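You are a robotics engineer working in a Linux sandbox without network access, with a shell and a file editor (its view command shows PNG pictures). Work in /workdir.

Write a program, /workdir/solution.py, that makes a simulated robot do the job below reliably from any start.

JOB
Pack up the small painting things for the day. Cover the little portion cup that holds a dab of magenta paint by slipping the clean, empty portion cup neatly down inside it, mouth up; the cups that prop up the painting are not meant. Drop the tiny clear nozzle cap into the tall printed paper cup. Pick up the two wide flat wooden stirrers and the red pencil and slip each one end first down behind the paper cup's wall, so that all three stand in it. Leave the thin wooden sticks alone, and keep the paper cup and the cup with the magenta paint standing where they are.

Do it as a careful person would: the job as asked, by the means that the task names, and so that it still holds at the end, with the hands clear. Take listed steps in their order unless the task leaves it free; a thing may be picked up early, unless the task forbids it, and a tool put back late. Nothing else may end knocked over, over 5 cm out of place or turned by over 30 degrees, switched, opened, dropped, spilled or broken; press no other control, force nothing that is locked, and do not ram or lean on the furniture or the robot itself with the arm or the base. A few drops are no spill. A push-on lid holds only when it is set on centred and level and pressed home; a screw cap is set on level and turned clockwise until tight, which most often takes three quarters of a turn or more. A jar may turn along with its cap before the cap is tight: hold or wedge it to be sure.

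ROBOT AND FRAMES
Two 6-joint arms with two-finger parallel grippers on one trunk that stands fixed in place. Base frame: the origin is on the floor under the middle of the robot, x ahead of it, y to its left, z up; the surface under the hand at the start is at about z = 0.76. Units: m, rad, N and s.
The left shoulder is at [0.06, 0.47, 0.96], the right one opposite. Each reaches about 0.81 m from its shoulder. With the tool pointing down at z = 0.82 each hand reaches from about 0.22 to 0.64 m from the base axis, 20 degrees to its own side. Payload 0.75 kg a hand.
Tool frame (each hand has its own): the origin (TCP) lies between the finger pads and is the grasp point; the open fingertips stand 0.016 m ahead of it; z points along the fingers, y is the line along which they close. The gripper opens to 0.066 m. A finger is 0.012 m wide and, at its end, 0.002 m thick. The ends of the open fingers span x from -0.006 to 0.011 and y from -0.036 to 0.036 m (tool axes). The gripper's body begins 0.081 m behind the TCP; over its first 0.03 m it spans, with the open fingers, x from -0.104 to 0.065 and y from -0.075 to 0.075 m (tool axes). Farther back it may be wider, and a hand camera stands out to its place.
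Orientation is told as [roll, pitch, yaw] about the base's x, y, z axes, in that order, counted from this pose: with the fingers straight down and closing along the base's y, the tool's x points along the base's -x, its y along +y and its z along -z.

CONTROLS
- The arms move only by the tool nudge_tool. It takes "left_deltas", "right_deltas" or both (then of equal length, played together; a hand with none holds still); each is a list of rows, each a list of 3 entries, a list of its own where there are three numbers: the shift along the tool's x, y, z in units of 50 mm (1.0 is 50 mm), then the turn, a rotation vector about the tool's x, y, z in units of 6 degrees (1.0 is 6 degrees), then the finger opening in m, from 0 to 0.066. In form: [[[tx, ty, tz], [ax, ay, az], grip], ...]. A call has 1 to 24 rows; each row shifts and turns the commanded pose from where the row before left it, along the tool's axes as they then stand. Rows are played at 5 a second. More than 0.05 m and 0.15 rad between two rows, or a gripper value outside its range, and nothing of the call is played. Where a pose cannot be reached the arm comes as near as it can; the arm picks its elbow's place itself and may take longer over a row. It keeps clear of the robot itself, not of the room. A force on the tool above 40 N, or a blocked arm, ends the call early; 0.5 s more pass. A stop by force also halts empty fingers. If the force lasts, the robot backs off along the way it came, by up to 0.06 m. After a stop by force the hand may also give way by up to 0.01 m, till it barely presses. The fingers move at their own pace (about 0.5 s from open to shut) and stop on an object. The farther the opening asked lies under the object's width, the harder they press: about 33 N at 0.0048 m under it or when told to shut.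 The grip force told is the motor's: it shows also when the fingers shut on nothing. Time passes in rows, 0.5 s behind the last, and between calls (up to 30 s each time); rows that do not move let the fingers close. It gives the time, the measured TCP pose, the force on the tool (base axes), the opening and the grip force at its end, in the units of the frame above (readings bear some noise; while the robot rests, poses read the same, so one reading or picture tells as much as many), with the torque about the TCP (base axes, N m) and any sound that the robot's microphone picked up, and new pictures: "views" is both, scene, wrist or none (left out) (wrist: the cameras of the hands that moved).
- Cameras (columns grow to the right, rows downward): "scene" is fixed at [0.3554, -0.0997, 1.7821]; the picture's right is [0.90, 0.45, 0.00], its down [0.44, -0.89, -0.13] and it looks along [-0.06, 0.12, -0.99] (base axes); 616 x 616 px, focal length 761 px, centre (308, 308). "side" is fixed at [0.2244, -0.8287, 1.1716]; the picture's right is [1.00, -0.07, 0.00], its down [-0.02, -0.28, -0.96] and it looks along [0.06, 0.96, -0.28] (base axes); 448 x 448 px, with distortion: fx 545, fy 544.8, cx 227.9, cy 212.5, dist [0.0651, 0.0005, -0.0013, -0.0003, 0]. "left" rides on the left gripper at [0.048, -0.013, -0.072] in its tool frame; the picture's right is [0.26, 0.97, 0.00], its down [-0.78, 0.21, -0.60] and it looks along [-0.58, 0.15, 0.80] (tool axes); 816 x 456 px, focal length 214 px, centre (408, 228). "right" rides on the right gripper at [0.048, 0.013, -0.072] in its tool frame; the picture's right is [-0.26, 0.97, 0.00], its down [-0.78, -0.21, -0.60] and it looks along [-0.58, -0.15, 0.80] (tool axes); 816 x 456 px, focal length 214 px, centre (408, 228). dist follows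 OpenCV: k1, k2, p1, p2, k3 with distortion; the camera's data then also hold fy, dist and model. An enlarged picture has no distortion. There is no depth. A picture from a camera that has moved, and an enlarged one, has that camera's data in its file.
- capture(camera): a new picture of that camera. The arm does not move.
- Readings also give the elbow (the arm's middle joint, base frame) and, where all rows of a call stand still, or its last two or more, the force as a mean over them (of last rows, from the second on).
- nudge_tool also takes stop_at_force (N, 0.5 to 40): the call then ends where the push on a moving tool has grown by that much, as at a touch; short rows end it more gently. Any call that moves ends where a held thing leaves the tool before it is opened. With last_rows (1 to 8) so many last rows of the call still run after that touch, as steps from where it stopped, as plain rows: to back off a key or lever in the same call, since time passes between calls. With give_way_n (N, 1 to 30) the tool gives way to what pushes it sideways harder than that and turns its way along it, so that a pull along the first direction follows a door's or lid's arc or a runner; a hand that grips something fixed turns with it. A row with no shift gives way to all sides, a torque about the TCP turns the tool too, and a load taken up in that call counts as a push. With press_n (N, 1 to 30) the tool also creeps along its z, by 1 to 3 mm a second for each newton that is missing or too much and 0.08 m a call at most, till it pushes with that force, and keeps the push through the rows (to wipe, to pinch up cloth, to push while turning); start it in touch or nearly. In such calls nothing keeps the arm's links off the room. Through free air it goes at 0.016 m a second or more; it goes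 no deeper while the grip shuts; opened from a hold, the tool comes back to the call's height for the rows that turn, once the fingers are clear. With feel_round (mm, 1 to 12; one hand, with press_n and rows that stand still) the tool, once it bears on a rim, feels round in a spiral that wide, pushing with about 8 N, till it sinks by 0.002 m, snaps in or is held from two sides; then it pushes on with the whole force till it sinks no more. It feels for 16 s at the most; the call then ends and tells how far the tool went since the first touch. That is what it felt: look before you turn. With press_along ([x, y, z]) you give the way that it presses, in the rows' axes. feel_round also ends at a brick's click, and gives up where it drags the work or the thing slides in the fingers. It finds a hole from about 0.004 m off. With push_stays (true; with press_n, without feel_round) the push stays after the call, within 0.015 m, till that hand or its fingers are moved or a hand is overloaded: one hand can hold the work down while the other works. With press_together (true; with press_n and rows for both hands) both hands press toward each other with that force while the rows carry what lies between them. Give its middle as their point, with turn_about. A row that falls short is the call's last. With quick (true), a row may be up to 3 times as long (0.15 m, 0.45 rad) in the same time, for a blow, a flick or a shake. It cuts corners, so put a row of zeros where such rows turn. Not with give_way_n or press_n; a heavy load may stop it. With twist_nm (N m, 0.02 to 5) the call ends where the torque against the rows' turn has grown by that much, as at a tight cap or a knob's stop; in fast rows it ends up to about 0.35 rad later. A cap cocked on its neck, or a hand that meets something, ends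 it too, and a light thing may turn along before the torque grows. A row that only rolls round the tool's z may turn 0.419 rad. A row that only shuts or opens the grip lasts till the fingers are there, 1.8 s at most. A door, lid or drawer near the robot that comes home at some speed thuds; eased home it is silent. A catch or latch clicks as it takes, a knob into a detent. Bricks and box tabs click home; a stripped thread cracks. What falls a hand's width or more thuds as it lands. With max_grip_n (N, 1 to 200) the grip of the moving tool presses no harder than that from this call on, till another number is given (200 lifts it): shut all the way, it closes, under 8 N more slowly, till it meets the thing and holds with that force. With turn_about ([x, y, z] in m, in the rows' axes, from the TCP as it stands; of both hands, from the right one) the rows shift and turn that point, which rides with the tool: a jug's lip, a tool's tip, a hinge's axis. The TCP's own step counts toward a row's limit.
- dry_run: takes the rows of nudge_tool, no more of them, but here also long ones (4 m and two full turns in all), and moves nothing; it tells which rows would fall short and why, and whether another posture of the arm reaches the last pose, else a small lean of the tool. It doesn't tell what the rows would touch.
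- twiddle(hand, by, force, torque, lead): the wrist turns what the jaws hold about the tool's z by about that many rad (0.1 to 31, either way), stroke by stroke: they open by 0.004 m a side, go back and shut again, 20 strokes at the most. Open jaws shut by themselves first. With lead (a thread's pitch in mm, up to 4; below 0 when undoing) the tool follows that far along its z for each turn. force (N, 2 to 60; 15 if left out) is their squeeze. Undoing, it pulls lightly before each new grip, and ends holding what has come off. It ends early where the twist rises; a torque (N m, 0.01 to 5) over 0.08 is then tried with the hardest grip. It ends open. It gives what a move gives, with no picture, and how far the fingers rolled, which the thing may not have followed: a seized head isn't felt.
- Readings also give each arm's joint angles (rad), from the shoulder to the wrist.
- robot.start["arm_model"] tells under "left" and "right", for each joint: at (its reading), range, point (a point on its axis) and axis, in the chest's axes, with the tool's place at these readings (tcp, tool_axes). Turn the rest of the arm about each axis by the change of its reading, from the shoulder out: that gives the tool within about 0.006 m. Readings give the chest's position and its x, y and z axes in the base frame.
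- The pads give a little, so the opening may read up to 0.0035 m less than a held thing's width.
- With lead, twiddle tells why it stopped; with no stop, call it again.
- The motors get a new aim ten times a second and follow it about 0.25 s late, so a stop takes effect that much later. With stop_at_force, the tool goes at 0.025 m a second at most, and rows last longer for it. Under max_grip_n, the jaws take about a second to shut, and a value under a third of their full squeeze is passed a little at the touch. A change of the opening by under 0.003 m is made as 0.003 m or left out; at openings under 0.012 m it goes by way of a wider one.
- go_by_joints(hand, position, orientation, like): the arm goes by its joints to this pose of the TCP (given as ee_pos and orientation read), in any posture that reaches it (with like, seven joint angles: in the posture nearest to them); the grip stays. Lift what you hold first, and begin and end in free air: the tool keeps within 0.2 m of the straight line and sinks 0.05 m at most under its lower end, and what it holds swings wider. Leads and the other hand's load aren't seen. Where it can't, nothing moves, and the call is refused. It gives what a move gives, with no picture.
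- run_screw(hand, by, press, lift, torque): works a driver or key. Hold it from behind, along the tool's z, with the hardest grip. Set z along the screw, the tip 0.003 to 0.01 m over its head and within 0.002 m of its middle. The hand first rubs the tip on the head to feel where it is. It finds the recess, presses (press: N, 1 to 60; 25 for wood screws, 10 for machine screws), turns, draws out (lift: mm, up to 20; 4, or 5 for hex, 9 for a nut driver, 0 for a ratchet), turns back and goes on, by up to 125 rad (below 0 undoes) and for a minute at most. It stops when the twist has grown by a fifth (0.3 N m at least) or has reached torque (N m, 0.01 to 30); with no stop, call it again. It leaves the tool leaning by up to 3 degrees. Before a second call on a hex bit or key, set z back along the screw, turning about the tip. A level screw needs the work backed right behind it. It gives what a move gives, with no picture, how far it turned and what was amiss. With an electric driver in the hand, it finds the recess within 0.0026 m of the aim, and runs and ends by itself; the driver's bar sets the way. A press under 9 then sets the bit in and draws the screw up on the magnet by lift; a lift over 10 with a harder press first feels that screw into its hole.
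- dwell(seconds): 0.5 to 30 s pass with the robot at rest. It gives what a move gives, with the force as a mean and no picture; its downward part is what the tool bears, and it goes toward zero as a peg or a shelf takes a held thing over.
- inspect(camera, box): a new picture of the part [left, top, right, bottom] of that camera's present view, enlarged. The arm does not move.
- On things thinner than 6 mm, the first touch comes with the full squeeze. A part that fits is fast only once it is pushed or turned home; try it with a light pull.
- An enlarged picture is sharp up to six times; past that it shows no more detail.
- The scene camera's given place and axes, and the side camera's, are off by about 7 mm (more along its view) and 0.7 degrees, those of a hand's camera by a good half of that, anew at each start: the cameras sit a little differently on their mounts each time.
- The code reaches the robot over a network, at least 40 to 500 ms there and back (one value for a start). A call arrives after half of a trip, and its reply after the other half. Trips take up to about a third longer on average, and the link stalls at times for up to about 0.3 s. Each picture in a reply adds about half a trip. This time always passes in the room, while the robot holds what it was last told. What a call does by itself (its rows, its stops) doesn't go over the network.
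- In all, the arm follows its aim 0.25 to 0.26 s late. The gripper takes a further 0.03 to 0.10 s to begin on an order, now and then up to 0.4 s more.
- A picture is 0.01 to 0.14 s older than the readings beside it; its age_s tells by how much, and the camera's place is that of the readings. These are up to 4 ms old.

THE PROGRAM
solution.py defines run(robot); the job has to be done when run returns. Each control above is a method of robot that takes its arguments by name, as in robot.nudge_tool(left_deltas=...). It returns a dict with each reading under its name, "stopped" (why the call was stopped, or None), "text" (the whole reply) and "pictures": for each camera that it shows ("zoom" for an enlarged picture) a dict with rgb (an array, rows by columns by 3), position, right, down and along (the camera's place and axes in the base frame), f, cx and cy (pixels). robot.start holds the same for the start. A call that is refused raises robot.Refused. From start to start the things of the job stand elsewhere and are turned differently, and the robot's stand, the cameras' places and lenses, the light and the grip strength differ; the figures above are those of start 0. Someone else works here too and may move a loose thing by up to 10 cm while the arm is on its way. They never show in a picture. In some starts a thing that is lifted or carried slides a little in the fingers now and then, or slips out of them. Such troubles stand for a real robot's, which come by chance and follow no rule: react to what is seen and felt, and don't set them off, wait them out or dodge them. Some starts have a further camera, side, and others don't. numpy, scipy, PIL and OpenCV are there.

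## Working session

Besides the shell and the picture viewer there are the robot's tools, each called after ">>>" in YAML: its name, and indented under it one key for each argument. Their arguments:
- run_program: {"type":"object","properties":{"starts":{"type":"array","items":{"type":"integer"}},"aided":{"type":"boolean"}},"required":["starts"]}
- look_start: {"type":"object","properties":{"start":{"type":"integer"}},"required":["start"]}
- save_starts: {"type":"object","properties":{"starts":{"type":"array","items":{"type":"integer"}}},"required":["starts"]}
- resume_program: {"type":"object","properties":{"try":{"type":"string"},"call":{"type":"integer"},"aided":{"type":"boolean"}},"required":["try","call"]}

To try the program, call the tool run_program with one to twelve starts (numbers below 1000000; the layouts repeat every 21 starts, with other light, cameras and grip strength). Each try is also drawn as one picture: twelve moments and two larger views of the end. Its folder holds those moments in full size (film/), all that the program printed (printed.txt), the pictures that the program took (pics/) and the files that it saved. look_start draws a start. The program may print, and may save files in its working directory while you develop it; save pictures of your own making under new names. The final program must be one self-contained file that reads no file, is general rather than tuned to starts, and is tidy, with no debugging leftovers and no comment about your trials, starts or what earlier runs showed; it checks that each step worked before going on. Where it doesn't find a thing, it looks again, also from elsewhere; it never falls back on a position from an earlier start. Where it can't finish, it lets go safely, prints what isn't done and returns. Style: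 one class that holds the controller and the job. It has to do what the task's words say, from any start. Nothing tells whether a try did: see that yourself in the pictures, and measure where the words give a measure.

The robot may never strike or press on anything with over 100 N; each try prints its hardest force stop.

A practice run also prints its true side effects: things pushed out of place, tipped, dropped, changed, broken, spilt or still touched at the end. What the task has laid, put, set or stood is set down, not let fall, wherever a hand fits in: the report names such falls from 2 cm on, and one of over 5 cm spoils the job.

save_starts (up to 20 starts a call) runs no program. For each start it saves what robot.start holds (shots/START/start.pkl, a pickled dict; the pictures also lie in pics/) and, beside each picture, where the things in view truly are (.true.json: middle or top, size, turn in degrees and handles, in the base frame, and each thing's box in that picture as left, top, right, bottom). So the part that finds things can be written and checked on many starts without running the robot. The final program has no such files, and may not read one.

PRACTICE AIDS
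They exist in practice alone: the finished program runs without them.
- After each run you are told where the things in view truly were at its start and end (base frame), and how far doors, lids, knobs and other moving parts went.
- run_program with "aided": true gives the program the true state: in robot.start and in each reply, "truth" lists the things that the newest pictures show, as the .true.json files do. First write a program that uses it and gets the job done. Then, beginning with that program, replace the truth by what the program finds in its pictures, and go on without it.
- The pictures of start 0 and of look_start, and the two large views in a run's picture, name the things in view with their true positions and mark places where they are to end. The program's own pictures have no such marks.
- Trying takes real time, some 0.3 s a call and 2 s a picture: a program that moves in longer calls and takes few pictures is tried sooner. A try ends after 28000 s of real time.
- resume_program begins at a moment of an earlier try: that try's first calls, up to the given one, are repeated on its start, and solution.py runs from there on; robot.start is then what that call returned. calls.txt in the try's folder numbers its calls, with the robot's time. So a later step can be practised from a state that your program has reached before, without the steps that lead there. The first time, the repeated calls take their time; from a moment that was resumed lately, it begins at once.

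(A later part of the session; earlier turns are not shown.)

```bash
cd /workdir; ls; wc -l src/*.py dev/*.py; cat dev/build.sh; cat src/a_geom.py src/b_pic.py
```

```text
__pycache__
dev
pics
runs
shots
solution.py
src
start0
   180 src/a_geom.py
    81 src/b_pic.py
   253 src/c_find.py
   184 src/d_cal.py
   146 src/e_plan.py
   477 src/f_job.py
    42 dev/base.py
    31 dev/e1.py
    29 dev/e2.py
    20 dev/e3.py
    17 dev/e4.py
    51 dev/hooks.py
    12 dev/inhand.py
    57 dev/kin0.py
     8 dev/lib.py
    11 dev/mont.py
     9 dev/show.py
     5 dev/summ.py
    43 dev/t1.py
    33 dev/t10.py
    16 dev/t11.py
    16 dev/t12.py
    39 dev/t2.py
    26 dev/t3.py
    35 dev/t4.py
    43 dev/t5.py
     7 dev/t6.py
    15 dev/t7.py
    15 dev/t8.py
    19 dev/t9.py
    11 dev/traces.py
   109 dev/vis0.py
  2040 total
#!/bin/bash
cd /workdir; cat src/*.py "$@" > solution.py; python3 -m py_compile solution.py && wc -l solution.py
"""Packs up the small painting things with a two-armed robot.

The overhead camera finds the things. The hand cameras calibrate the arms against marks on the
table and measure each thing again from close by. Lengths are in m, angles in rad.
"""
from itertools import product
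from types import SimpleNamespace as Record

import cv2
import numpy as np
from scipy import ndimage
from scipy.optimize import least_squares
from scipy.spatial.transform import Rotation

# ---------------------------------------------------------------------------- the things

TABLE = 0.76
UP = np.array([0.0, 0.0, 1.0])
PORTION = Record(foot=0.015, wall=0.0193, rim=0.021, bead=0.0013, mouth=0.018, height=0.035, width=0.042, thick=0.042)
PAPER = Record(foot=0.031, rim=0.045, mouth=0.0415, height=0.112, floor=0.003)
CAP = Record(foot=0.008, wall=0.0078, rim=0.0078, bead=0.0002, height=0.029, width=0.016, thick=0.016)
STIRRER = Record(length=0.150, painted=0.150, width=0.018, thick=0.002)
PENCIL = Record(length=0.172, painted=0.135, width=0.0076, thick=0.0076)
STICK_INSET = 0.018                         # a stick is held this far from its end
STICK_DROP = 0.008                          # and let go this far over the cup's floor
WORKPLACE, WORK_HALF = np.array([0.42, 0.0, TABLE]), 0.38    # the part of the table that is searched

# ---------------------------------------------------------------------------- the robot

DOWN = np.diag([-1.0, 1.0, -1.0])           # tool axes at zero roll, pitch and yaw
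UPPER_ARM = np.array([0.05955, 0.0, 0.3])
FOREARM, HAND = 0.3, 0.2
TIP = np.array([0.0023, 0.0, 0.016])        # middle between the fingertips, tool frame
TIP_HALF_WIDTH = 0.006
OPEN = 0.066
STAND_FRONT, STAND_TOP = 0.19, 0.84         # the platform that carries the arms
# Postures that keep clear of the joints' ends, a stretched elbow and a straight wrist.
JOINTS_LOW = np.array([-2.9, -1.5, 0.55, -2.2, 0.4, -2.9])
JOINTS_HIGH = np.array([2.9, 1.15, 2.7, 2.2, 2.1, 2.9])
REVERSAL_SCATTER = np.array([0.0015, 0.005, 0.003, 0.002, 0.002, 0.003])
# How far an arm may be off: joint zeros, sag of three joints, shoulder, fingertips, camera axes.
ARM_DOUBT = np.repeat([0.025, 0.01, 0.0015, 0.0007, 0.005], [6, 3, 3, 3, 3])
SCENE_DOUBT = np.repeat([0.006, 0.009], 3)


def rot(vector):
    return Rotation.from_rotvec(vector).as_matrix()


def unrot(matrix):
    return Rotation.from_matrix(matrix).as_rotvec()


def swing(yaw, pitch):
    """The rotations by pitch about y and then by yaw about z."""
    yaw, pitch = np.broadcast_arrays(yaw, pitch)
    a, b, c, d = np.cos(yaw), np.sin(yaw), np.cos(pitch), np.sin(pitch)
    return np.stack([a * c, -b, a * d, b * c, a, b * d, -d, 0 * d, c], -1).reshape(*yaw.shape, 3, 3)


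def unit(vector):
    return vector / np.linalg.norm(vector, axis=-1, keepdims=True)


def heading(angle):
    """The level unit vectors at these angles about z."""
    return np.stack([np.cos(angle), np.sin(angle), np.zeros_like(angle)], -1)


def circle(centre, radius, count=24):
    return centre + radius * heading(np.linspace(0, 2 * np.pi, count, endpoint=False))


def at_height(point, z):
    return np.array([point[0], point[1], z])


def level_gap(a, b):
    return float(np.hypot(*(a - b)[:2]))


def segment_distance(points, a, b):
    along = np.clip((points - a) @ (b - a) / ((b - a) @ (b - a)), 0, 1)
    return np.linalg.norm(points - a - along[..., None] * (b - a), axis=-1)


def tool_axes(yaw, lean):
    """Fingers down and closing along a level line; a positive lean points them to the tool's x."""
    return swing(yaw, lean) @ DOWN


def links(q):
    """The upper arm and the forearm as vectors, and the tool's axes, at these joint angles."""
    waist, shoulder, elbow, twist, wrist, roll = np.moveaxis(q, -1, 0)
    fore = swing(waist, shoulder + elbow)
    return swing(waist, shoulder) @ UPPER_ARM, fore[..., 2] * FOREARM, fore @ swing(twist, wrist) @ swing(roll, 0)


def forward(shoulder, q):
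    upper, fore, axes = links(q)
    return shoulder + upper + fore + HAND * axes[..., 2], axes


def inverse(shoulder, place, axes):
    """Joint angles for tool poses, elbow up. Out of reach, the elbow comes out stretched."""
    wrist = place - HAND * axes[..., 2] - shoulder
    upper, kink = np.linalg.norm(UPPER_ARM), np.arctan2(UPPER_ARM[0], UPPER_ARM[2])
    cos = ((wrist ** 2).sum(-1) - upper ** 2 - FOREARM ** 2) / (2 * upper * FOREARM)
    bend = np.arccos(np.clip(cos, -1, 1))
    waist = np.arctan2(wrist[..., 1], wrist[..., 0])
    pitch = (np.arctan2(np.hypot(wrist[..., 0], wrist[..., 1]), wrist[..., 2])
             - np.arctan2(FOREARM * np.sin(bend), upper + FOREARM * np.cos(bend)))
    m = swing(waist, pitch + bend).swapaxes(-1, -2) @ axes
    return np.stack([waist, pitch - kink, bend + kink,
                     np.arctan2(m[..., 1, 2], m[..., 0, 2]), np.arccos(np.clip(m[..., 2, 2], -1, 1)),
                     np.arctan2(m[..., 2, 1], -m[..., 2, 0])], -1)


def joint_margin(q):
    return np.minimum(q - JOINTS_LOW, JOINTS_HIGH - q).min(-1)


def levers(q):
    """The level lever arms by which gravity loads the shoulder, the elbow and the wrist."""
    upper, fore, axes = links(q)
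    out = heading(q[..., 0])
    parts = [(link * out).sum(-1) for link in (upper, fore, axes[..., 2] * HAND / 2)]
    return np.stack([sum(parts), sum(parts[1:]), parts[2]], -1)


def friction_band(q):
    """By how much the command leads each joint while that turns backward, and while forward."""
    shoulder, elbow, wrist = levers(q)
    low = [-3.0, -84 * shoulder, -3 - 35 * elbow, -3.0, -4 - 37 * wrist, -4.0]
    high = [3.0, 10 - 31 * shoulder, 5 - 17 * elbow, 3.0, 4 - 37 * wrist, 4.0]
    return np.array(low) / 1000, np.array(high) / 1000


def correction(q, goal, forward_last):
    """Turns of those few joints that bring the tool nearest to its pose at the goal.

    A joint that has to turn back through its friction lands less exactly, so it may be left out.
    """
    place, axes = forward(np.zeros(3), np.vstack([q, q + 1e-4 * np.eye(6), goal]))
    shifts = np.hstack([(place[1:] - place[0]) * [1, 1, 0.6], 0.08 * unrot(axes[1:] @ axes[0].T)])
    slopes, wanted = shifts[:6].T / 1e-4, shifts[6]
    best = np.linalg.norm(wanted) ** 2, np.zeros(6)
    for chosen in list(product([False, True], repeat=6))[1:]:
        turns = np.linalg.lstsq(slopes * chosen, wanted, rcond=1e-3)[0] * chosen
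        scatter = np.where((turns > 0) == forward_last, 0.0007, REVERSAL_SCATTER) * chosen
        miss = ((slopes @ turns - wanted) ** 2).sum() + ((slopes * scatter) ** 2).sum()
        best = min(best, (miss, turns), key=lambda option: option[0])
    return best[1]


def joint_bias(q, error):
    """True less read joint angles, for an arm with this error."""
    bias = np.zeros(np.shape(q)) + error[:6]
    bias[..., [1, 2, 4]] += levers(q) * error[6:9]
    return bias


def true_pose(arm, q, error):
    """Where the tool truly is when the joints read q."""
    place, axes = forward(arm.shoulder + error[9:12], q + joint_bias(q, error))
    return place + axes @ error[12:15], axes


def joints_for(arm, place, axes):
    """What the joints read when the tool truly is at this pose."""
    q = inverse(arm.shoulder + arm.error[9:12], place - axes @ arm.error[12:15], axes)
    return q - joint_bias(q, arm.error)


def camera_pose(arm, q, error):
    place, axes = true_pose(arm, q, error)
    camera = axes @ rot(error[15:]) @ arm.camera_axes
    return place + axes @ TIP - camera @ arm.tip_in_camera, camera


# ---------------------------------------------------------------------------- pictures

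def as_view(picture):
    u, _, vt = np.linalg.svd(np.array([picture["right"], picture["down"], picture["along"]], float).T)
    return Record(rgb=picture["rgb"], place=np.array(picture["position"], float), axes=u @ vt,
                  f=picture["f"], centre=np.array([picture["cx"], picture["cy"]]) - 0.5)


def placed(view, place, axes):
    return Record(**{**vars(view), "place": place, "axes": axes})


def shifted(view, error):
    return placed(view, view.place + error[:3], rot(error[3:]) @ view.axes)


def project(view, points):
    local = (points - view.place) @ view.axes
    return view.centre + view.f * local[..., :2] / np.maximum(local[..., 2:], 1e-4)


def rays(view, pixels):
    local = (np.asarray(pixels, float) - view.centre) / view.f
    return np.concatenate([local, np.ones_like(local[..., :1])], -1) @ view.axes.T


def cast(view, pixels, z):
    """The points at height z that these pixels show."""
    ray = rays(view, pixels)
    return view.place + ray * ((z - view.place[2]) / np.minimum(ray[..., 2], -1e-6))[..., None]


def in_picture(view, pixels, border=0):
    size = np.array(view.rgb.shape[1::-1])
    return ((pixels >= border) & (pixels <= size - 1 - border)).all(-1)


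def sample(view, image, points):
    """The image's values at a two-dimensional array of points, and which of them it shows."""
    pixels = np.clip(project(view, points), -1e4, 1e4).astype(np.float32)
    values = cv2.remap(image, pixels[..., 0], pixels[..., 1], cv2.INTER_LINEAR,
                       borderMode=cv2.BORDER_REPLICATE)
    return values, in_picture(view, pixels)


def blur(image, sigma):
    return cv2.GaussianBlur(image, (0, 0), sigma)


def grow(mask, size):
    return cv2.dilate(mask.astype(np.uint8), np.ones((2 * size + 1,) * 2, np.uint8)) > 0


def brightness(view):
    """The brightest channel, as a share of the table's."""
    value = blur(view.rgb.max(2).astype(np.float32), 0.7)
    return value / np.percentile(value, 80)


def dark_parts(view, level=0.5):
    """Mask of the large dark areas: the robot, the floor and the painting on its tray."""
    _, labels, stats, _ = cv2.connectedComponentsWithStats((brightness(view) < level).astype(np.uint8))
    large = (stats[:, cv2.CC_STAT_AREA] > 1500)[labels] & (labels > 0)
    return ~grow(~grow(large, 9), 6)


def hull_mask(view, bodies):
    """Mask of what these convex bodies, each given by points, cover in the picture."""
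    mask = np.zeros(view.rgb.shape[:2], np.uint8)
    for points in bodies:
        ahead = points[(points - view.place) @ view.axes[:, 2] > 0.01]
        if len(ahead) > 2:
            pixels = np.clip(project(view, ahead), -8000, 8000).astype(np.int32)
            cv2.fillConvexPoly(mask, cv2.convexHull(pixels), 1)
    return mask > 0


def cone_points(foot, shape, pad=0.0):
    return np.vstack([circle(foot, shape.foot + pad), circle(foot + UP * shape.height, shape.rim + pad)])
```

```bash
cd /workdir; cat src/c_find.py
```

```text
# ---------------------------------------------------------------------------- finding things

def grid_round(centre, half, step):
    span = step * np.arange(-round(half / step), round(half / step) + 1)
    return centre + np.stack(np.meshgrid(span, span, [0.0], indexing="ij"), -1)[:, :, 0]


def log_grey(view):
    return np.log(view.rgb.mean(2, dtype=np.float32) + 10)


def edge_field(view, grid, faint):
    """The direction of rising brightness over a level grid, as complex numbers up to size one."""
    grey, seen = sample(view, log_grey(view), grid)
    grey = blur(grey, 0.7)
    slope = (cv2.Sobel(grey, -1, 0, 1) + 1j * cv2.Sobel(grey, -1, 1, 0)) / 8
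    return slope / np.hypot(abs(slope), faint) * seen


def ring_score(field, radius, signed):
    """For each cell, the share of a ring round it that runs along an edge; radius is in cells."""
    span = np.arange(-int(radius) - 2, int(radius) + 3)
    offset = span[:, None] + 1j * span
    weight = np.maximum(1 - abs(abs(offset) - radius), 0)
    power = 1 if signed else 2
    kernel, field = weight / weight.sum() * np.exp(1j * power * np.angle(offset)), field ** power
    return sum(cv2.filter2D(part(field).astype(np.float32), -1, part(kernel), borderType=cv2.BORDER_CONSTANT)
               for part in (np.real, np.imag))


def peaks(score, apart, least):
    """The cells of the local maxima, best first."""
    cells = np.argwhere((score == ndimage.maximum_filter(score, 2 * apart + 1)) & (score > least))
    return [tuple(cell) for cell in cells[np.argsort(-score[tuple(cells.T)])]]


def mean_colour(view, points):
    return sample(view, view.rgb.astype(np.float32), points[None])[0][0].mean(0)


def darkness(view, foot, shape):
    """How much darker a cup at this foot would be inside than at its rim."""
    top = foot + UP * shape.height
    floor = at_height(foot, TABLE + 0.005)
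    inside = np.vstack([circle(floor, 0.3 * shape.foot), circle(top, 0.3 * shape.foot)])
    rim = circle(top, (shape.rim + shape.mouth) / 2)
    return float(np.log(mean_colour(view, rim).mean() / max(mean_colour(view, inside).mean(), 1)))


def mouth_score(view, grid, shape, faint, scales):
    """How well a rim of this shape fits at each cell of the grid, for each of some scales."""
    step = grid[1, 0, 0] - grid[0, 0, 0]
    field = edge_field(view, grid, faint)
    radius = shape.mouth if shape is PORTION else shape.rim
    return np.array([ring_score(field, radius * k / step, signed=shape is PORTION) for k in scales])


def find_cups(view, shape):
    """Rough feet of what looks like standing cups of this shape, best first."""
    grid = grid_round(WORKPLACE + UP * shape.height, WORK_HALF, 0.001)
    score = mouth_score(view, grid, shape, 0.01, (0.98, 1, 1.02)).max(0)
    found = []
    for cell in peaks(score, 20, 0.8 if shape is PORTION else 0.3)[:10]:
        foot = at_height(grid[cell], TABLE)
        found.append((score[cell] + (shape is PAPER) * 0.3 * darkness(view, foot, shape), foot))
    return [foot for score, foot in sorted(found, key=lambda f: -f[0]) if score > 0.6]


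def crest(grid, score, near):
    """The middle of the highest crest within this distance of the grid's centre, and its score."""
    centre = grid[len(grid) // 2, len(grid) // 2]
    score = score * (np.linalg.norm(grid - centre, axis=-1) <= near)
    top = grid[np.unravel_index(score.argmax(), score.shape)[-2:]]
    weight = np.maximum(score - 0.9 * score.max(), 1e-9) * (np.linalg.norm(grid - top, axis=-1) < 0.002)
    weight = weight.reshape(-1, *grid.shape[:2]).sum(0)
    return (grid * weight[..., None]).sum((0, 1)) / weight.sum(), float(score.max())


def fit_cup(view, foot, shape, near):
    """The exact foot of a cup that stands near this one, and how well its rim shows."""
    grid = grid_round(foot + UP * shape.height, shape.rim * 1.1 + near, shape.rim / 70)
    top, score = crest(grid, mouth_score(view, grid, shape, 0.012, np.arange(0.94, 1.061, 0.015)), near)
    return at_height(top, foot[2]), score


def paint_share(view, foot):
    """How much more magenta than the table the floor of a portion cup looks."""
    red, yellow = np.moveaxis(tints(view), -1, 0)
    floor = np.vstack([circle(foot + UP * 0.006, radius) for radius in (0.004, 0.008, 0.012)])
    return float(np.percentile(sample(view, red - yellow, floor[None])[0], 75))


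def find_specks(view, hidden):
    """Places where a small, sharp and colourless thing stands alone on the table, best first."""
    grid = grid_round(WORKPLACE + UP * 0.005, WORK_HALF, 0.001)
    grey = log_grey(view)
    fine = np.minimum(abs(blur(grey, 0.6) - blur(grey, 1.6)), 0.05) * ~hidden
    fine = sample(view, fine, grid)[0]
    free = sample(view, hidden.astype(np.float32), grid)
    score = (blur(fine, 5) - blur(fine, 14)) * (free[0] < 0.5) * free[1]
    return [at_height(grid[cell], TABLE) for cell in peaks(score, 15, 0.0005)]


def fit_cap(view, foot, near):
    """The exact foot of the clear cap if it stands near this one, and how well its outline shows."""
    step, score = 0.00025, 0
    for share, z in ((0.4, CAP.height), (0.6, 0.0)):
        grid = grid_round(foot + UP * z, 1.3 * CAP.foot + near, step)
        field = edge_field(view, grid, 0.012)
        rings = [ring_score(field, CAP.foot * k / step, signed=False) for k in (0.92, 0.96, 1, 1.04)]
        score = score + share * ndimage.maximum_filter(np.max(rings, 0), 5 if z else 1)
    return crest(grid, score, near)


def tints(view):
    """Red over green and green over blue, as logarithms, with the table's own tint taken off."""
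    log = np.log(view.rgb.astype(np.float32) + 10)
    tint = log[..., :2] - log[..., 1:]
    bright = (brightness(view) > 0.75) & (view.rgb.max(2) < 253)
    return tint - np.median(tint[bright], 0) if bright.any() else tint


def stick_colour(view, shape):
    """How far each pixel has the stick's colour, from 0 to 1."""
    red, yellow = np.moveaxis(tints(view), -1, 0)
    if shape is PENCIL:
        return np.clip((red - 1.5 * np.maximum(yellow - 0.1, 0) - 0.1) / 0.35, 0, 1)
    return np.clip((yellow - 0.06) / 0.16, 0, 1) * np.clip((0.6 - red) / 0.2, 0, 1) * (brightness(view) > 0.5)


def stick_image(view, hidden, shape, grid):
    """Over a grid: 0.5 where the stick's colour shows, -0.5 where not, 0 where nothing does."""
    colour, seen = sample(view, blur(stick_colour(view, shape), 0.6), grid)
    seen &= sample(view, hidden.astype(np.float32), grid)[0] < 0.5
    return ((colour - 0.5) * seen).astype(np.float32)


def find_sticks(view, hidden, shape):
    """Rough ends of the sticks of this shape that lie on the table, best first."""
    step = 0.002
    grid = grid_round(WORKPLACE + UP * shape.thick / 2, WORK_HALF, step)
    image = stick_image(view, hidden, shape, grid)
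    offsets = grid_round(np.zeros(3), shape.length / 2 + 0.012, step)
    angles, scores = np.radians(np.arange(0, 180, 2.0)), []
    for angle in angles:
        along, across = (abs(offsets @ heading(angle + turn)) for turn in (0, np.pi / 2))
        inner = (along < shape.painted / 2) & (across < shape.width / 2 - 0.001)
        outer = (along < shape.painted / 2 + 0.008) & (across < shape.width / 2 + 0.007)
        outer &= (along > shape.painted / 2 + 0.002) | (across > shape.width / 2 + 0.002)
        scores.append(cv2.filter2D(image, -1, 1.5 * inner / inner.sum() - 0.5 * outer / outer.sum()))
    scores, found = np.array(scores), []
    while scores.max() > 0.45 and len(found) < 4:
        k, i, j = np.unravel_index(scores.argmax(), scores.shape)
        found.append(grid[i, j] + np.outer([-0.5, 0.5], heading(angles[k])) * shape.length)
        scores[:, segment_distance(grid, *found[-1]) < 0.014] = 0
    return found


def fit_stick(view, hidden, shape, ends, near):
    """The exact ends of a stick that lies near these, and the share of its length that shows."""
    step, middle, way = 0.0004, ends.mean(0), unit(ends[1] - ends[0])
    across = np.cross(UP, way)
    s, t = (step * np.arange(-round(half / step), round(half / step) + 1)
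            for half in (shape.length / 2 + near + 0.005, shape.width / 2 + near + 0.005))
    image = stick_image(view, hidden, shape, middle + s[:, None, None] * way + t[:, None] * across)
    cells = 2 * round(shape.width / step / 2) + 1
    band = blur(cv2.blur(image, (cells, 5)) - 0.5 * cv2.blur(image, (cells + 16, 5)), 1.5)
    best = band.argmax(1)
    good = (band.max(1) > 0.2) & (abs(t[best]) < near)
    if good.sum() * step < 0.02:
        return ends, 0.0
    shift, slope = least_squares(lambda x: x[0] + x[1] * s[good] - t[best[good]], [np.median(t[best[good]]), 0],
                                 loss="cauchy", f_scale=0.0005, x_scale=[0.001, 0.02]).x
    column = np.clip(np.round((shift + slope * s - t[0]) / step), 0, len(t) - 1).astype(int)
    profile = cv2.blur(image, (cells // 3, 1))[np.arange(len(s)), column]
    sums = ndimage.uniform_filter1d(profile, round(shape.painted / step), mode="constant")
    sums = np.where(abs(s) <= near, sums, -1)
    slide = s[sums > sums.max() - 0.002].mean()
    middle, way = middle + slide * way + (shift + slope * slide) * across, unit(way + slope * across)
    shown = (good & (abs(shift + slope * s - t[best]) < 0.0015)).sum() * step / shape.painted
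    wrong = (profile[abs(s - slide) < shape.painted / 2] < -0.25).mean()
    return middle + np.outer([-0.5, 0.5], way) * shape.length, float(shown - 2 * wrong)


def search(score, middle, spread, count=1500):
    """The values that score best, by rounds of random draws that close in on them.

    score(draws, stage) rates many draws at once; stage runs from 0, lenient, to 2, exact.
    """
    random = np.random.default_rng(0)
    middle, cover = np.array(middle, float), np.diag(np.square(spread))
    for stage, number in ((0, 6), (0, 1), (0, 1), (1, 1), (1, 1), (1, 1), (2, 1), (2, 1), (2, 1)):
        draws = random.multivariate_normal(middle, cover, number * count)
        draws[0] = middle
        best = draws[np.argsort(score(draws, stage))[::-1][:25]]
        best = best[np.linalg.norm((best - best[0]) / spread, axis=1) < 1.0]
        middle = best.mean(0)
        cover = (best - middle).T @ (best - middle) / len(best) + cover / 8
    return middle, float(score(middle[None], 2)[0])


def contour(eye, shape, ends):
    """Points on the edges of a round thing in each of many poses, their directions and weights."""
    foot, top = ends[:, :1], ends[:, 1:]
    axis = unit(top - foot)
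    side = unit(np.cross(axis, eye - foot))
    front = np.cross(side, axis)
    angles = np.linspace(0, 2 * np.pi, 28, endpoint=False)[:, None]
    out, round_ = np.cos(angles) * front + np.sin(angles) * side, np.cos(angles) * side - np.sin(angles) * front
    shares, signs = np.tile(np.linspace(0.08, 0.92, 8), 2)[:, None], np.repeat([-1, 1], 8)[:, None]
    flank = foot + shares * (top - foot) + signs * (shape.foot + shares * (shape.wall - shape.foot)) * side
    rim = top - shape.bead * axis + (shape.rim - shape.bead) * out
    bead = shape.bead * unit(np.cross(round_, eye - rim))
    facing = ((eye - foot - shape.foot * out) * out).sum(-1) > 0
    from_top = ((eye - top) * axis).sum(-1) > 0
    oblique = np.minimum(4 * np.linalg.norm(np.cross(axis, unit(eye - foot)), axis=-1) ** 2, 1)
    rim_shows = np.where(from_top | (shape is CAP), 1.0, facing) * (0.5 if shape is CAP else 1)
    foot_shows = np.where(from_top & (shape is not CAP), facing * oblique, 1.0)
    return (np.concatenate([rim + bead, rim - bead, foot + shape.foot * out, flank], 1),
            np.concatenate([round_, round_, round_, np.broadcast_to(axis, flank.shape)], 1),
            np.concatenate([rim_shows, rim_shows, foot_shows, oblique * np.ones(16)], 1))


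def outline_scorer(view, shape, near, faint=0.02):
    """A function that rates poses of a round thing, given by its ends, by the picture's edges."""
    scale = view.f * 0.001 / ((near - view.place) @ view.axes[:, 2])
    grey = blur(log_grey(view), max(0.15 * scale, 0.7))
    slope = (cv2.Sobel(grey, -1, 1, 0) + 1j * cv2.Sobel(grey, -1, 0, 1)) / 8 * scale
    field = (slope / np.hypot(abs(slope), faint)) ** 2
    field = np.dstack([field.real, field.imag]).astype(np.float32)
    fields = [blur(field, spread * scale) for spread in (0.9, 0.4, 0.15)]

    def score(ends, stage):
        points, ways, weights = contour(view.place, shape, ends)
        values, seen = sample(view, fields[stage], points)
        way = (project(view, points + 0.0002 * ways) - project(view, points)) @ [1, 1j]
        fits = -((values @ [1, -1j]) * (way / (abs(way) + 1e-9)) ** 2).real
        return (fits * seen * weights).sum(1) / weights.sum(1)
    return score


def fit_held_cup(view, place, axes, ends):
    """The ends of the held cup in the tool's frame, found near these, and how well it shows."""
    scorer = outline_scorer(view, PORTION, place)

    def moved(draws):
        turns = rot(np.c_[draws[:, 3:], np.zeros(len(draws))])
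        return ends[1] + draws[:, None, :3] + (ends - ends[1]) @ turns.swapaxes(1, 2)
    best, score = search(lambda draws, stage: scorer(place + moved(draws) @ axes.T, stage),
                         np.zeros(5), [0.003, 0.001, 0.003, 0.02, 0.12])
    return moved(best[None])[0], score
```

```bash
cd /workdir; cat src/d_cal.py src/e_plan.py
```

```text
# ---------------------------------------------------------------------------- calibration

CHART_STEP, PATCH = 0.0015, 9
CHART = np.stack(np.meshgrid(np.arange(0.15, 0.75, CHART_STEP), np.arange(-0.46, 0.46, CHART_STEP),
                             [TABLE], indexing="ij"), -1)[:, :, 0]


def chart_point(cells):
    return CHART[0, 0] + CHART_STEP * np.concatenate([cells, np.zeros_like(cells[..., :1])], -1)


def table_pattern(view, hidden):
    """The table's fine pattern as seen from straight above, and where the picture shows it."""
    rgb, seen = sample(view, view.rgb.astype(np.float32), CHART)
    seen &= sample(view, hidden.astype(np.float32), CHART)[0] == 0
    log = np.log(rgb + 10)
    log = np.dstack([0.5 * log.mean(2), log[..., 0] - log[..., 1], log[..., 2] - log[..., 1]])
    weight = seen.astype(np.float32)
    fine, coarse = (blur(log * weight[..., None], sigma) / (blur(weight, sigma)[..., None] + 1e-4)
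                    for sigma in (1.2, 5))
    return (fine - coarse) * weight[..., None], seen


def find_marks(view, bodies, sticks):
    """Paint spots and ends of sticks in the overhead picture that a hand camera can find again."""
    pattern, seen = table_pattern(view, dark_parts(view, 0.65) | hull_mask(view, bodies))
    gx, gy = cv2.Sobel(pattern, -1, 1, 0) / 8, cv2.Sobel(pattern, -1, 0, 1) / 8
    xx, xy, yy = (blur(m.sum(2), 3) for m in (gx * gx, gx * gy, gy * gy))
    strength = np.sqrt(np.maximum((xx + yy) / 2 - np.hypot((xx - yy) / 2, xy), 0))
    inner = ndimage.minimum_filter(seen, 2 * PATCH - 3, mode="constant")
    inner[:PATCH + 1] = inner[-PATCH - 1:] = inner[:, :PATCH + 1] = inner[:, -PATCH - 1:] = False
    busy = np.linalg.norm(pattern, axis=2)
    spots = []
    for stick in sticks:
        way = unit(stick.ends[1] - stick.ends[0])
        for point in stick.ends.mean(0) + np.outer([-1, 1], way) * (stick.shape.painted / 2 - 0.002):
            on_table = cast(view, project(view, point), TABLE)
            cell = np.clip(np.round((on_table - CHART[0, 0])[:2] / CHART_STEP), 0, np.array(inner.shape) - 1)
            spots.append((*cell.astype(int), point[2]))
    for i, j in peaks(strength * inner, 7, 0.002):
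        ring = np.round(circle(np.array([i, j, 0]), PATCH + 1)[:, :2]).astype(int)
        alone = np.median(busy[tuple(ring.T)]) < 0.35 * busy[i - 3:i + 4, j - 3:j + 4].max()
        if alone and all(segment_distance(CHART[i, j], *stick.ends) > 0.02 for stick in sticks):
            spots.append((i, j, TABLE))
    return [Record(cell=np.array([i, j]), pixel=project(view, CHART[i, j]), z=z,
                   patch=pattern[i - PATCH:i + PATCH + 1, j - PATCH:j + PATCH + 1])
            for i, j, z in spots if inner[i, j]][:60]


def likeness(view, hidden, marks, reach):
    """For each mark, how well the picture matches it at shifts of up to reach cells."""
    pattern, seen = table_pattern(view, hidden)
    side = 2 * PATCH + 1
    pattern = np.pad(pattern, ((reach + PATCH,) * 2,) * 2 + ((0, 0),))
    energy = cv2.boxFilter((pattern ** 2).sum(2), -1, (side, side), normalize=False)[PATCH:-PATCH, PATCH:-PATCH]
    whole = np.pad(cv2.blur(seen.astype(np.float32), (side - 4, side - 4)) > 0.97, reach)
    scores = []
    for mark in marks:
        i, j = mark.cell
        window = np.s_[i:i + 2 * reach + 1, j:j + 2 * reach + 1]
        area = pattern[i:i + 2 * reach + side, j:j + 2 * reach + side]
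        own = (mark.patch ** 2).sum()
        theirs = np.maximum(energy[window], 0.2 * own)
        score = cv2.matchTemplate(area, mark.patch, cv2.TM_CCORR) / np.sqrt(own * theirs)
        scores.append(score * np.sqrt(np.minimum(1, 5 * own / theirs)) * whole[window])
    return np.array(scores)


def summit(score):
    """Where a score peaks, to a fraction of a cell; None if that is at its border."""
    i, j = np.unravel_index(score.argmax(), score.shape)
    s = score[max(i - 1, 0):i + 2, max(j - 1, 0):j + 2]
    if s.shape != (3, 3) or s.min() <= 0:
        return None
    cross = (s[2, 2] + s[0, 0] - s[2, 0] - s[0, 2]) / 4
    bend = np.array([[s[2, 1] + s[0, 1] - 2 * s[1, 1], cross], [cross, s[1, 2] + s[1, 0] - 2 * s[1, 1]]])
    if np.linalg.det(bend) <= 0:
        return None
    slope = np.array([s[2, 1] - s[0, 1], s[1, 2] - s[1, 0]]) / 2
    return np.array([i, j]) - np.clip(np.linalg.solve(bend, slope), -1, 1)


def match_marks(view, hidden, marks, reach):
    """The marks that the picture shows near their expected places, and their pixels in it."""
    found, pixels = [], []
    for mark, score in zip(marks, likeness(view, hidden, marks, reach)):
        top = summit(score)
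        if top is not None and score.max() > 0.7:
            found.append(mark)
            pixels.append(project(view, chart_point(mark.cell + top - reach)))
    return found, np.array(pixels).reshape(-1, 2)


def align_roughly(view, hidden, marks):
    """The view, turned and shifted so that it fits the marks; it may be many degrees off."""
    reach = 55
    scores = np.maximum(likeness(view, hidden, marks, reach) - 0.4, 0) ** 2
    scores = ndimage.uniform_filter(ndimage.maximum_filter(scores, (1, 11, 11)), (1, 5, 5))
    points = chart_point(np.array([mark.cell for mark in marks], float))
    turns = rot(np.radians(list(product(np.arange(-12, 12.1, 1.2), repeat=3))))
    ray = (points - view.place) @ turns
    seen_at = view.place + ray * (TABLE - view.place[2]) / np.minimum(ray[..., 2:], -1e-3)
    cells = np.clip(np.round((seen_at - points)[..., :2] / CHART_STEP), -reach, reach).astype(int)
    votes = scores[np.arange(len(marks)), cells[..., 0] + reach, cells[..., 1] + reach]
    view = placed(view, view.place, turns[(votes * (abs(cells) < reach).all(-1)).sum(1).argmax()] @ view.axes)
    for reach in (12, 7):
        found, pixels = match_marks(view, hidden, marks, reach)
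        if len(found) < 4:
            break
        points = chart_point(np.array([mark.cell for mark in found], float))
        fit = least_squares(lambda e: np.r_[(project(shifted(view, e), points) - pixels).ravel(), e * 50],
                            np.zeros(6), loss="cauchy", f_scale=2, x_scale=0.01)
        view = shifted(view, fit.x)
    return view


def tip_in_camera(arm, view, width):
    """The middle between the open fingertips in the camera's frame, from their inner corners."""
    corners = TIP + np.array([[TIP_HALF_WIDTH, -width / 2, 0], [TIP_HALF_WIDTH, width / 2, 0]])
    local = (corners - TIP) @ arm.camera_axes
    dark = cv2.morphologyEx((brightness(view) < 0.52).astype(np.uint8), cv2.MORPH_OPEN, np.ones((3, 3)))
    _, labels = cv2.connectedComponents(dark)
    found = []
    for side, corner in zip((-1, 1), local):
        def pixel(offset):
            point = arm.tip_in_camera + corner + np.array(offset) @ arm.camera_axes
            return view.centre + view.f * point[:2] / point[2]
        expected = pixel([0, 0, 0])
        u, v = np.clip(pixel([-0.003, side * 0.009, -0.022]), 0, np.array(dark.shape[::-1]) - 1).astype(int)
        finger = np.argwhere((labels == labels[v, u]) & (dark > 0))[:, ::-1]
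        finger = finger[np.linalg.norm(finger - expected, axis=1) < 0.15 * view.f]
        if len(finger) < 100:
            return None
        outward = unit(pixel([0.001, -side * 0.001, 0]) - expected)
        found.append(finger[np.argsort(finger @ outward)[-3:]].mean(0) + outward)

    def misses(tip):
        points = tip + local
        return (view.centre + view.f * points[:, :2] / points[:, 2:] - found).ravel()
    fit = least_squares(misses, arm.tip_in_camera, x_scale=0.001)
    return fit.x if abs(fit.fun).max() < 0.012 * view.f else None


def adjust(arms, scene, sightings, start):
    """Errors of the overhead camera and of both arms that best explain all sightings of marks.

    Also returns each sighting's misses, in units of what is to be expected.
    """
    doubt = np.r_[SCENE_DOUBT, ARM_DOUBT, ARM_DOUBT]
    groups = []
    for k, arm in enumerate(arms):
        own = [s for s in sightings if s.arm is arm]
        if own:
            which = np.concatenate([np.full(len(s.z), i) for i, s in enumerate(own)])
            groups.append((arm, slice(6 + 18 * k, 24 + 18 * k), np.array([s.q for s in own]), which,
                           *(np.concatenate([getattr(s, key) for s in own])
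                             for key in ("overhead", "z", "seen", "doubt"))))

    def misses(x):
        error, out = x * doubt, []
        for arm, part, q, which, overhead, z, seen, spread in groups:
            places, axes = camera_pose(arm, q, error[part])
            points = cast(shifted(scene, error[:6]), overhead, z)
            local = np.einsum("ki,kij->kj", points - places[which], axes[which])
            out.append((local[:, :2] / np.maximum(local[:, 2:], 0.01) - seen) / spread[:, None])
        return np.vstack(out)

    def softened(x, width):
        miss = misses(x)
        size = np.maximum((miss ** 2).sum(1, keepdims=True) / width ** 2, 1e-9)
        return np.r_[(miss * np.sqrt(np.log1p(size) / size)).ravel(), x]
    x = start / doubt
    for width in (8.0, 2.0):
        x = least_squares(softened, x, args=(width,), ftol=1e-4, max_nfev=30).x
    return x * doubt, np.linalg.norm(misses(x), axis=1)


def sighting(arm, q, view, marks, pixels):
    z = np.array([mark.z for mark in marks])
    depth = (cast(view, pixels, z) - view.place) @ view.axes[:, 2]
    return Record(arm=arm, q=q, overhead=np.array([mark.pixel for mark in marks]), z=z,
                  seen=(pixels - view.centre) / view.f, doubt=np.hypot(0.002, 0.0005 / np.maximum(depth, 0.03)))


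# ---------------------------------------------------------------------------- planning

def hand_parts(width):
    """The hand as tapered boxes, each by its front and its back: x from, x to, |y| from, |y| to, z."""
    w = width / 2
    return np.array([
        [[-0.005, 0.009, w, w + 0.002, 0.016], [-0.028, 0.028, w, w + 0.022, -0.040]],      # fingers
        [[-0.028, 0.028, w, w + 0.022, -0.040], [-0.028, 0.028, w, w + 0.022, -0.075]],
        [[-0.032, 0.032, 0.0, 0.076, -0.075], [-0.032, 0.032, 0.0, 0.076, -0.110]],         # their rail
        [[0.030, 0.066, 0.0, 0.026, -0.063], [0.030, 0.066, 0.0, 0.026, -0.095]],           # cameras
        [[-0.105, -0.03, 0.0, 0.024, -0.081], [-0.122, -0.03, 0.0, 0.024, -0.142]],
        [[-0.045, 0.045, 0.0, 0.045, -0.110], [-0.045, 0.045, 0.0, 0.045, -0.240]]])        # wrist


def hand_corners(width):
    return np.array([[[face[i], sign * face[3], face[4]] for face in part for i in (0, 1) for sign in (-1, 1)]
                     for part in hand_parts(width)])


def clearance(place, axes, width, points, load=None):
    """For each tool pose, how far the hand and its load stay from the points and the table.

    The fingers and the load may touch the table; the rest counts as 0.02 nearer to it than it is.
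    """
    near = np.linalg.norm(points - place.mean(0), axis=1) < 0.28 + np.ptp(place, axis=0).max()
    local = ((points[near] - place[:, None]) @ axes).astype(np.float32)
    x, y, z = local[..., 0], abs(local[..., 1]), local[..., 2]
    gap = (place[:, 2:] + axes[:, 2] @ hand_corners(width)[2:].reshape(-1, 3).T).min(1) - TABLE - 0.02
    for front, back in hand_parts(width).astype(np.float32):
        share = np.clip((z - front[4]) / (back[4] - front[4]), 0, 1)
        x0, x1, y0, y1, z0 = (a + share * (b - a) for a, b in zip(front, back))
        square = (x - np.clip(x, x0, x1)) ** 2 + (y - np.clip(y, y0, y1)) ** 2 + (z - z0) ** 2
        gap = np.minimum(gap, np.sqrt(square.min(1, initial=1)))
    if load:
        way, length = unit(load.ends[1] - load.ends[0]), np.linalg.norm(load.ends[1] - load.ends[0])
        side = unit(np.array([0, 1, 0]) - way[1] * way)
        offset = abs((local - load.ends.mean(0)) @ np.array([way, side, np.cross(way, side)]).T)
        apart = np.linalg.norm(np.maximum(offset - np.array([length, load.shape.width, load.shape.thick]) / 2, 0), axis=-1)
        gap = np.minimum(gap, apart.min(1, initial=1) * 1.5)
    return gap


def surface(thing):
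    """Points all over a thing."""
    first, last = thing.ends
    shares = np.linspace(0, 1, int(np.linalg.norm(last - first) / 0.008) + 2)
    if thing.shape in (STIRRER, PENCIL):
        side = unit(np.cross(UP, last - first) + 1e-9) * thing.shape.width / 2
        return np.vstack([first + np.outer(shares, last - first) + k * side for k in (-1, 1)])
    radii = thing.shape.foot + shares * (thing.shape.rim - thing.shape.foot)
    return np.vstack([circle(first + share * (last - first), radius, int(radius / 0.0011))
                      for share, radius in zip(shares, radii)])


def fixed_obstacles(view):
    """Points on the robot's platform and over the tray and jars at the back of the table."""
    stand = np.array(list(product(STAND_FRONT - np.array([0, 0.03, 0.06]), np.arange(-0.5, 0.5, 0.02), [STAND_TOP])))
    grid = grid_round(WORKPLACE + UP * 0.02, WORK_HALF, 0.015)
    dark, seen = sample(view, dark_parts(view, 0.6).astype(np.float32), grid)
    taken = (dark > 0.5) & seen & (grid[..., 0] > WORKPLACE[0])
    inner = ndimage.binary_erosion(ndimage.binary_closing(taken, iterations=2), iterations=3)
    sparse = np.indices(taken.shape).sum(0) % 3 == 0
    return np.vstack([stand, grid[taken & ~inner] + UP * 0.02, grid[inner & sparse] + UP * 0.045])


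def rate(arm, places, axes, width, points, load=None, enough=0.015):
    """Marks for ways of the tool, given by some places on each; 0 is best and below -1 is unfit."""
    margin = joint_margin(joints_for(arm, places, axes[:, None])).min(1)
    marks = np.full(len(axes), -9.0)
    fit = np.flatnonzero(margin > 0)
    for part in np.array_split(fit, len(fit) // 40 + 1) if len(fit) else []:
        gap = np.min([clearance(places[part, k], axes[part], width, points, load) for k in range(places.shape[1])], 0)
        marks[part] = -1.5 * np.maximum(1 - gap / enough, 0) ** 2 - 0.4 * np.maximum(1 - margin[part] / 0.25, 0) ** 2
    return marks


def above(places, heights):
    return places[:, None] + np.outer(heights, UP)


def upright_grasps(arm, spot, hold, width, points):
    """Ways to bring the point hold of the tool down to a spot: yaws, leans and their marks."""
    yaws, leans = np.meshgrid(np.radians(np.arange(-180, 180, 10.0)), np.radians(np.arange(-35, 36, 5.0)))
    axes = tool_axes(yaws.ravel(), leans.ravel())
    marks = rate(arm, above(spot - axes @ hold, [0, 0.04, 0.09]), axes, width, points)
    return yaws, leans, marks.reshape(yaws.shape)


def cap_drops(arm, paper, hold, points):
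    """Ways to bring the held cap down into the paper cup's mouth, and their marks."""
    yaws, leans, depths, backs = np.array(list(product(
        np.radians(np.arange(-180, 180, 20.0)), np.radians(np.arange(-60, 31, 10.0)),
        [0.015, 0.025, 0.035, 0.045], [0.0, 0.01]))).T
    axes = tool_axes(yaws, leans)
    spots = paper.ends[1] - depths[:, None] * UP + (backs * -np.sign(leans))[:, None] * heading(yaws)
    places = (spots - axes @ hold)[:, None] + np.outer(depths + 0.03, [0, 1])[..., None] * UP
    marks = rate(arm, places, axes, 2 * CAP.rim + 0.01, points, enough=0.012)
    return Record(places=places, axes=axes, marks=marks + 8 * (depths - depths.max()))


def stick_grasp(stick, end, side, lean):
    """The tool's pose for pinching a lying stick near an end. The rest points to side of its x."""
    way = unit(stick.ends[1 - end] - stick.ends[end])
    axes = tool_axes(np.arctan2(-side * way[1], -side * way[0]), side * lean)
    spot = stick.ends[end] + way * STICK_INSET
    return at_height(spot, TABLE + TIP_HALF_WIDTH * abs(np.sin(lean))) - axes @ TIP, axes


def insertions(arm, paper, load, width, points):
    """Ways to lower a held stick into the paper cup, leaning to its wall, and their marks."""
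    towards, tilt, out, roll = np.array(list(product(
        np.radians(np.arange(-180, 180, 20.0)), np.radians([6, 11, 16]), [0.0, 0.007, 0.014],
        np.radians(np.arange(0, 360, 15.0))))).T
    down = -np.cos(tilt)[:, None] * UP - np.sin(tilt)[:, None] * heading(towards)
    across = heading(towards + np.pi / 2)
    across = np.cos(roll)[:, None] * across + np.sin(roll)[:, None] * np.cross(down, across)
    way = unit(load.ends[1] - load.ends[0])
    closing = unit(np.array([0, 1, 0]) - way[1] * way)
    axes = np.stack([down, across, np.cross(down, across)], -1) @ np.array([way, closing, np.cross(way, closing)])
    foot = paper.ends[0] + UP * (PAPER.floor + STICK_DROP) + out[:, None] * heading(towards)
    places = above(foot - axes @ load.ends[1], [0, 0.025, PAPER.height + 0.004])
    marks = rate(arm, places, axes, width, points, load)
    marks += 0.06 * np.cos(towards) + 0.5 * tilt + 8 * out - 0.3
    return Record(places=places, axes=axes, towards=towards, tilt=tilt, foot=foot, down=down, marks=marks)


def route(arm, goal, points):
    """Joint angles from where the arm is to the goal, arching over what is in the way."""
    shares = np.linspace(0, 1, 31)[:, None]
    best = None
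    for arch in (0.0, 0.08, 0.16, 0.28, 0.42, 0.6):
        path = arm.q + shares * (goal - arm.q)
        path[:, 1] -= arch * np.sin(np.pi * shares[:, 0]) ** 0.7
        place, axes = true_pose(arm, path, arm.error)
        gap = clearance(place, axes, arm.grip if not arm.load else arm.width, points, arm.load)
        reaching = np.vstack([TIP, arm.load.ends]) if arm.load else TIP[None]
        gap = np.minimum(gap, (place[:, 2:] + axes[:, 2] @ reaching.T).min(1) - TABLE)
        rise = 0.03 * np.minimum(shares[:, 0] * 4, 1)
        short = (np.minimum(np.minimum(gap[0] + rise, gap[-1] + rise[::-1]), 0.03) - gap).max()
        if best is None or short < best[0]:
            best = short, gap.min(), path
        if short < 0.004:
            break
    return best[2] if best[1] > 0 or best[0] < 0.004 else None
```

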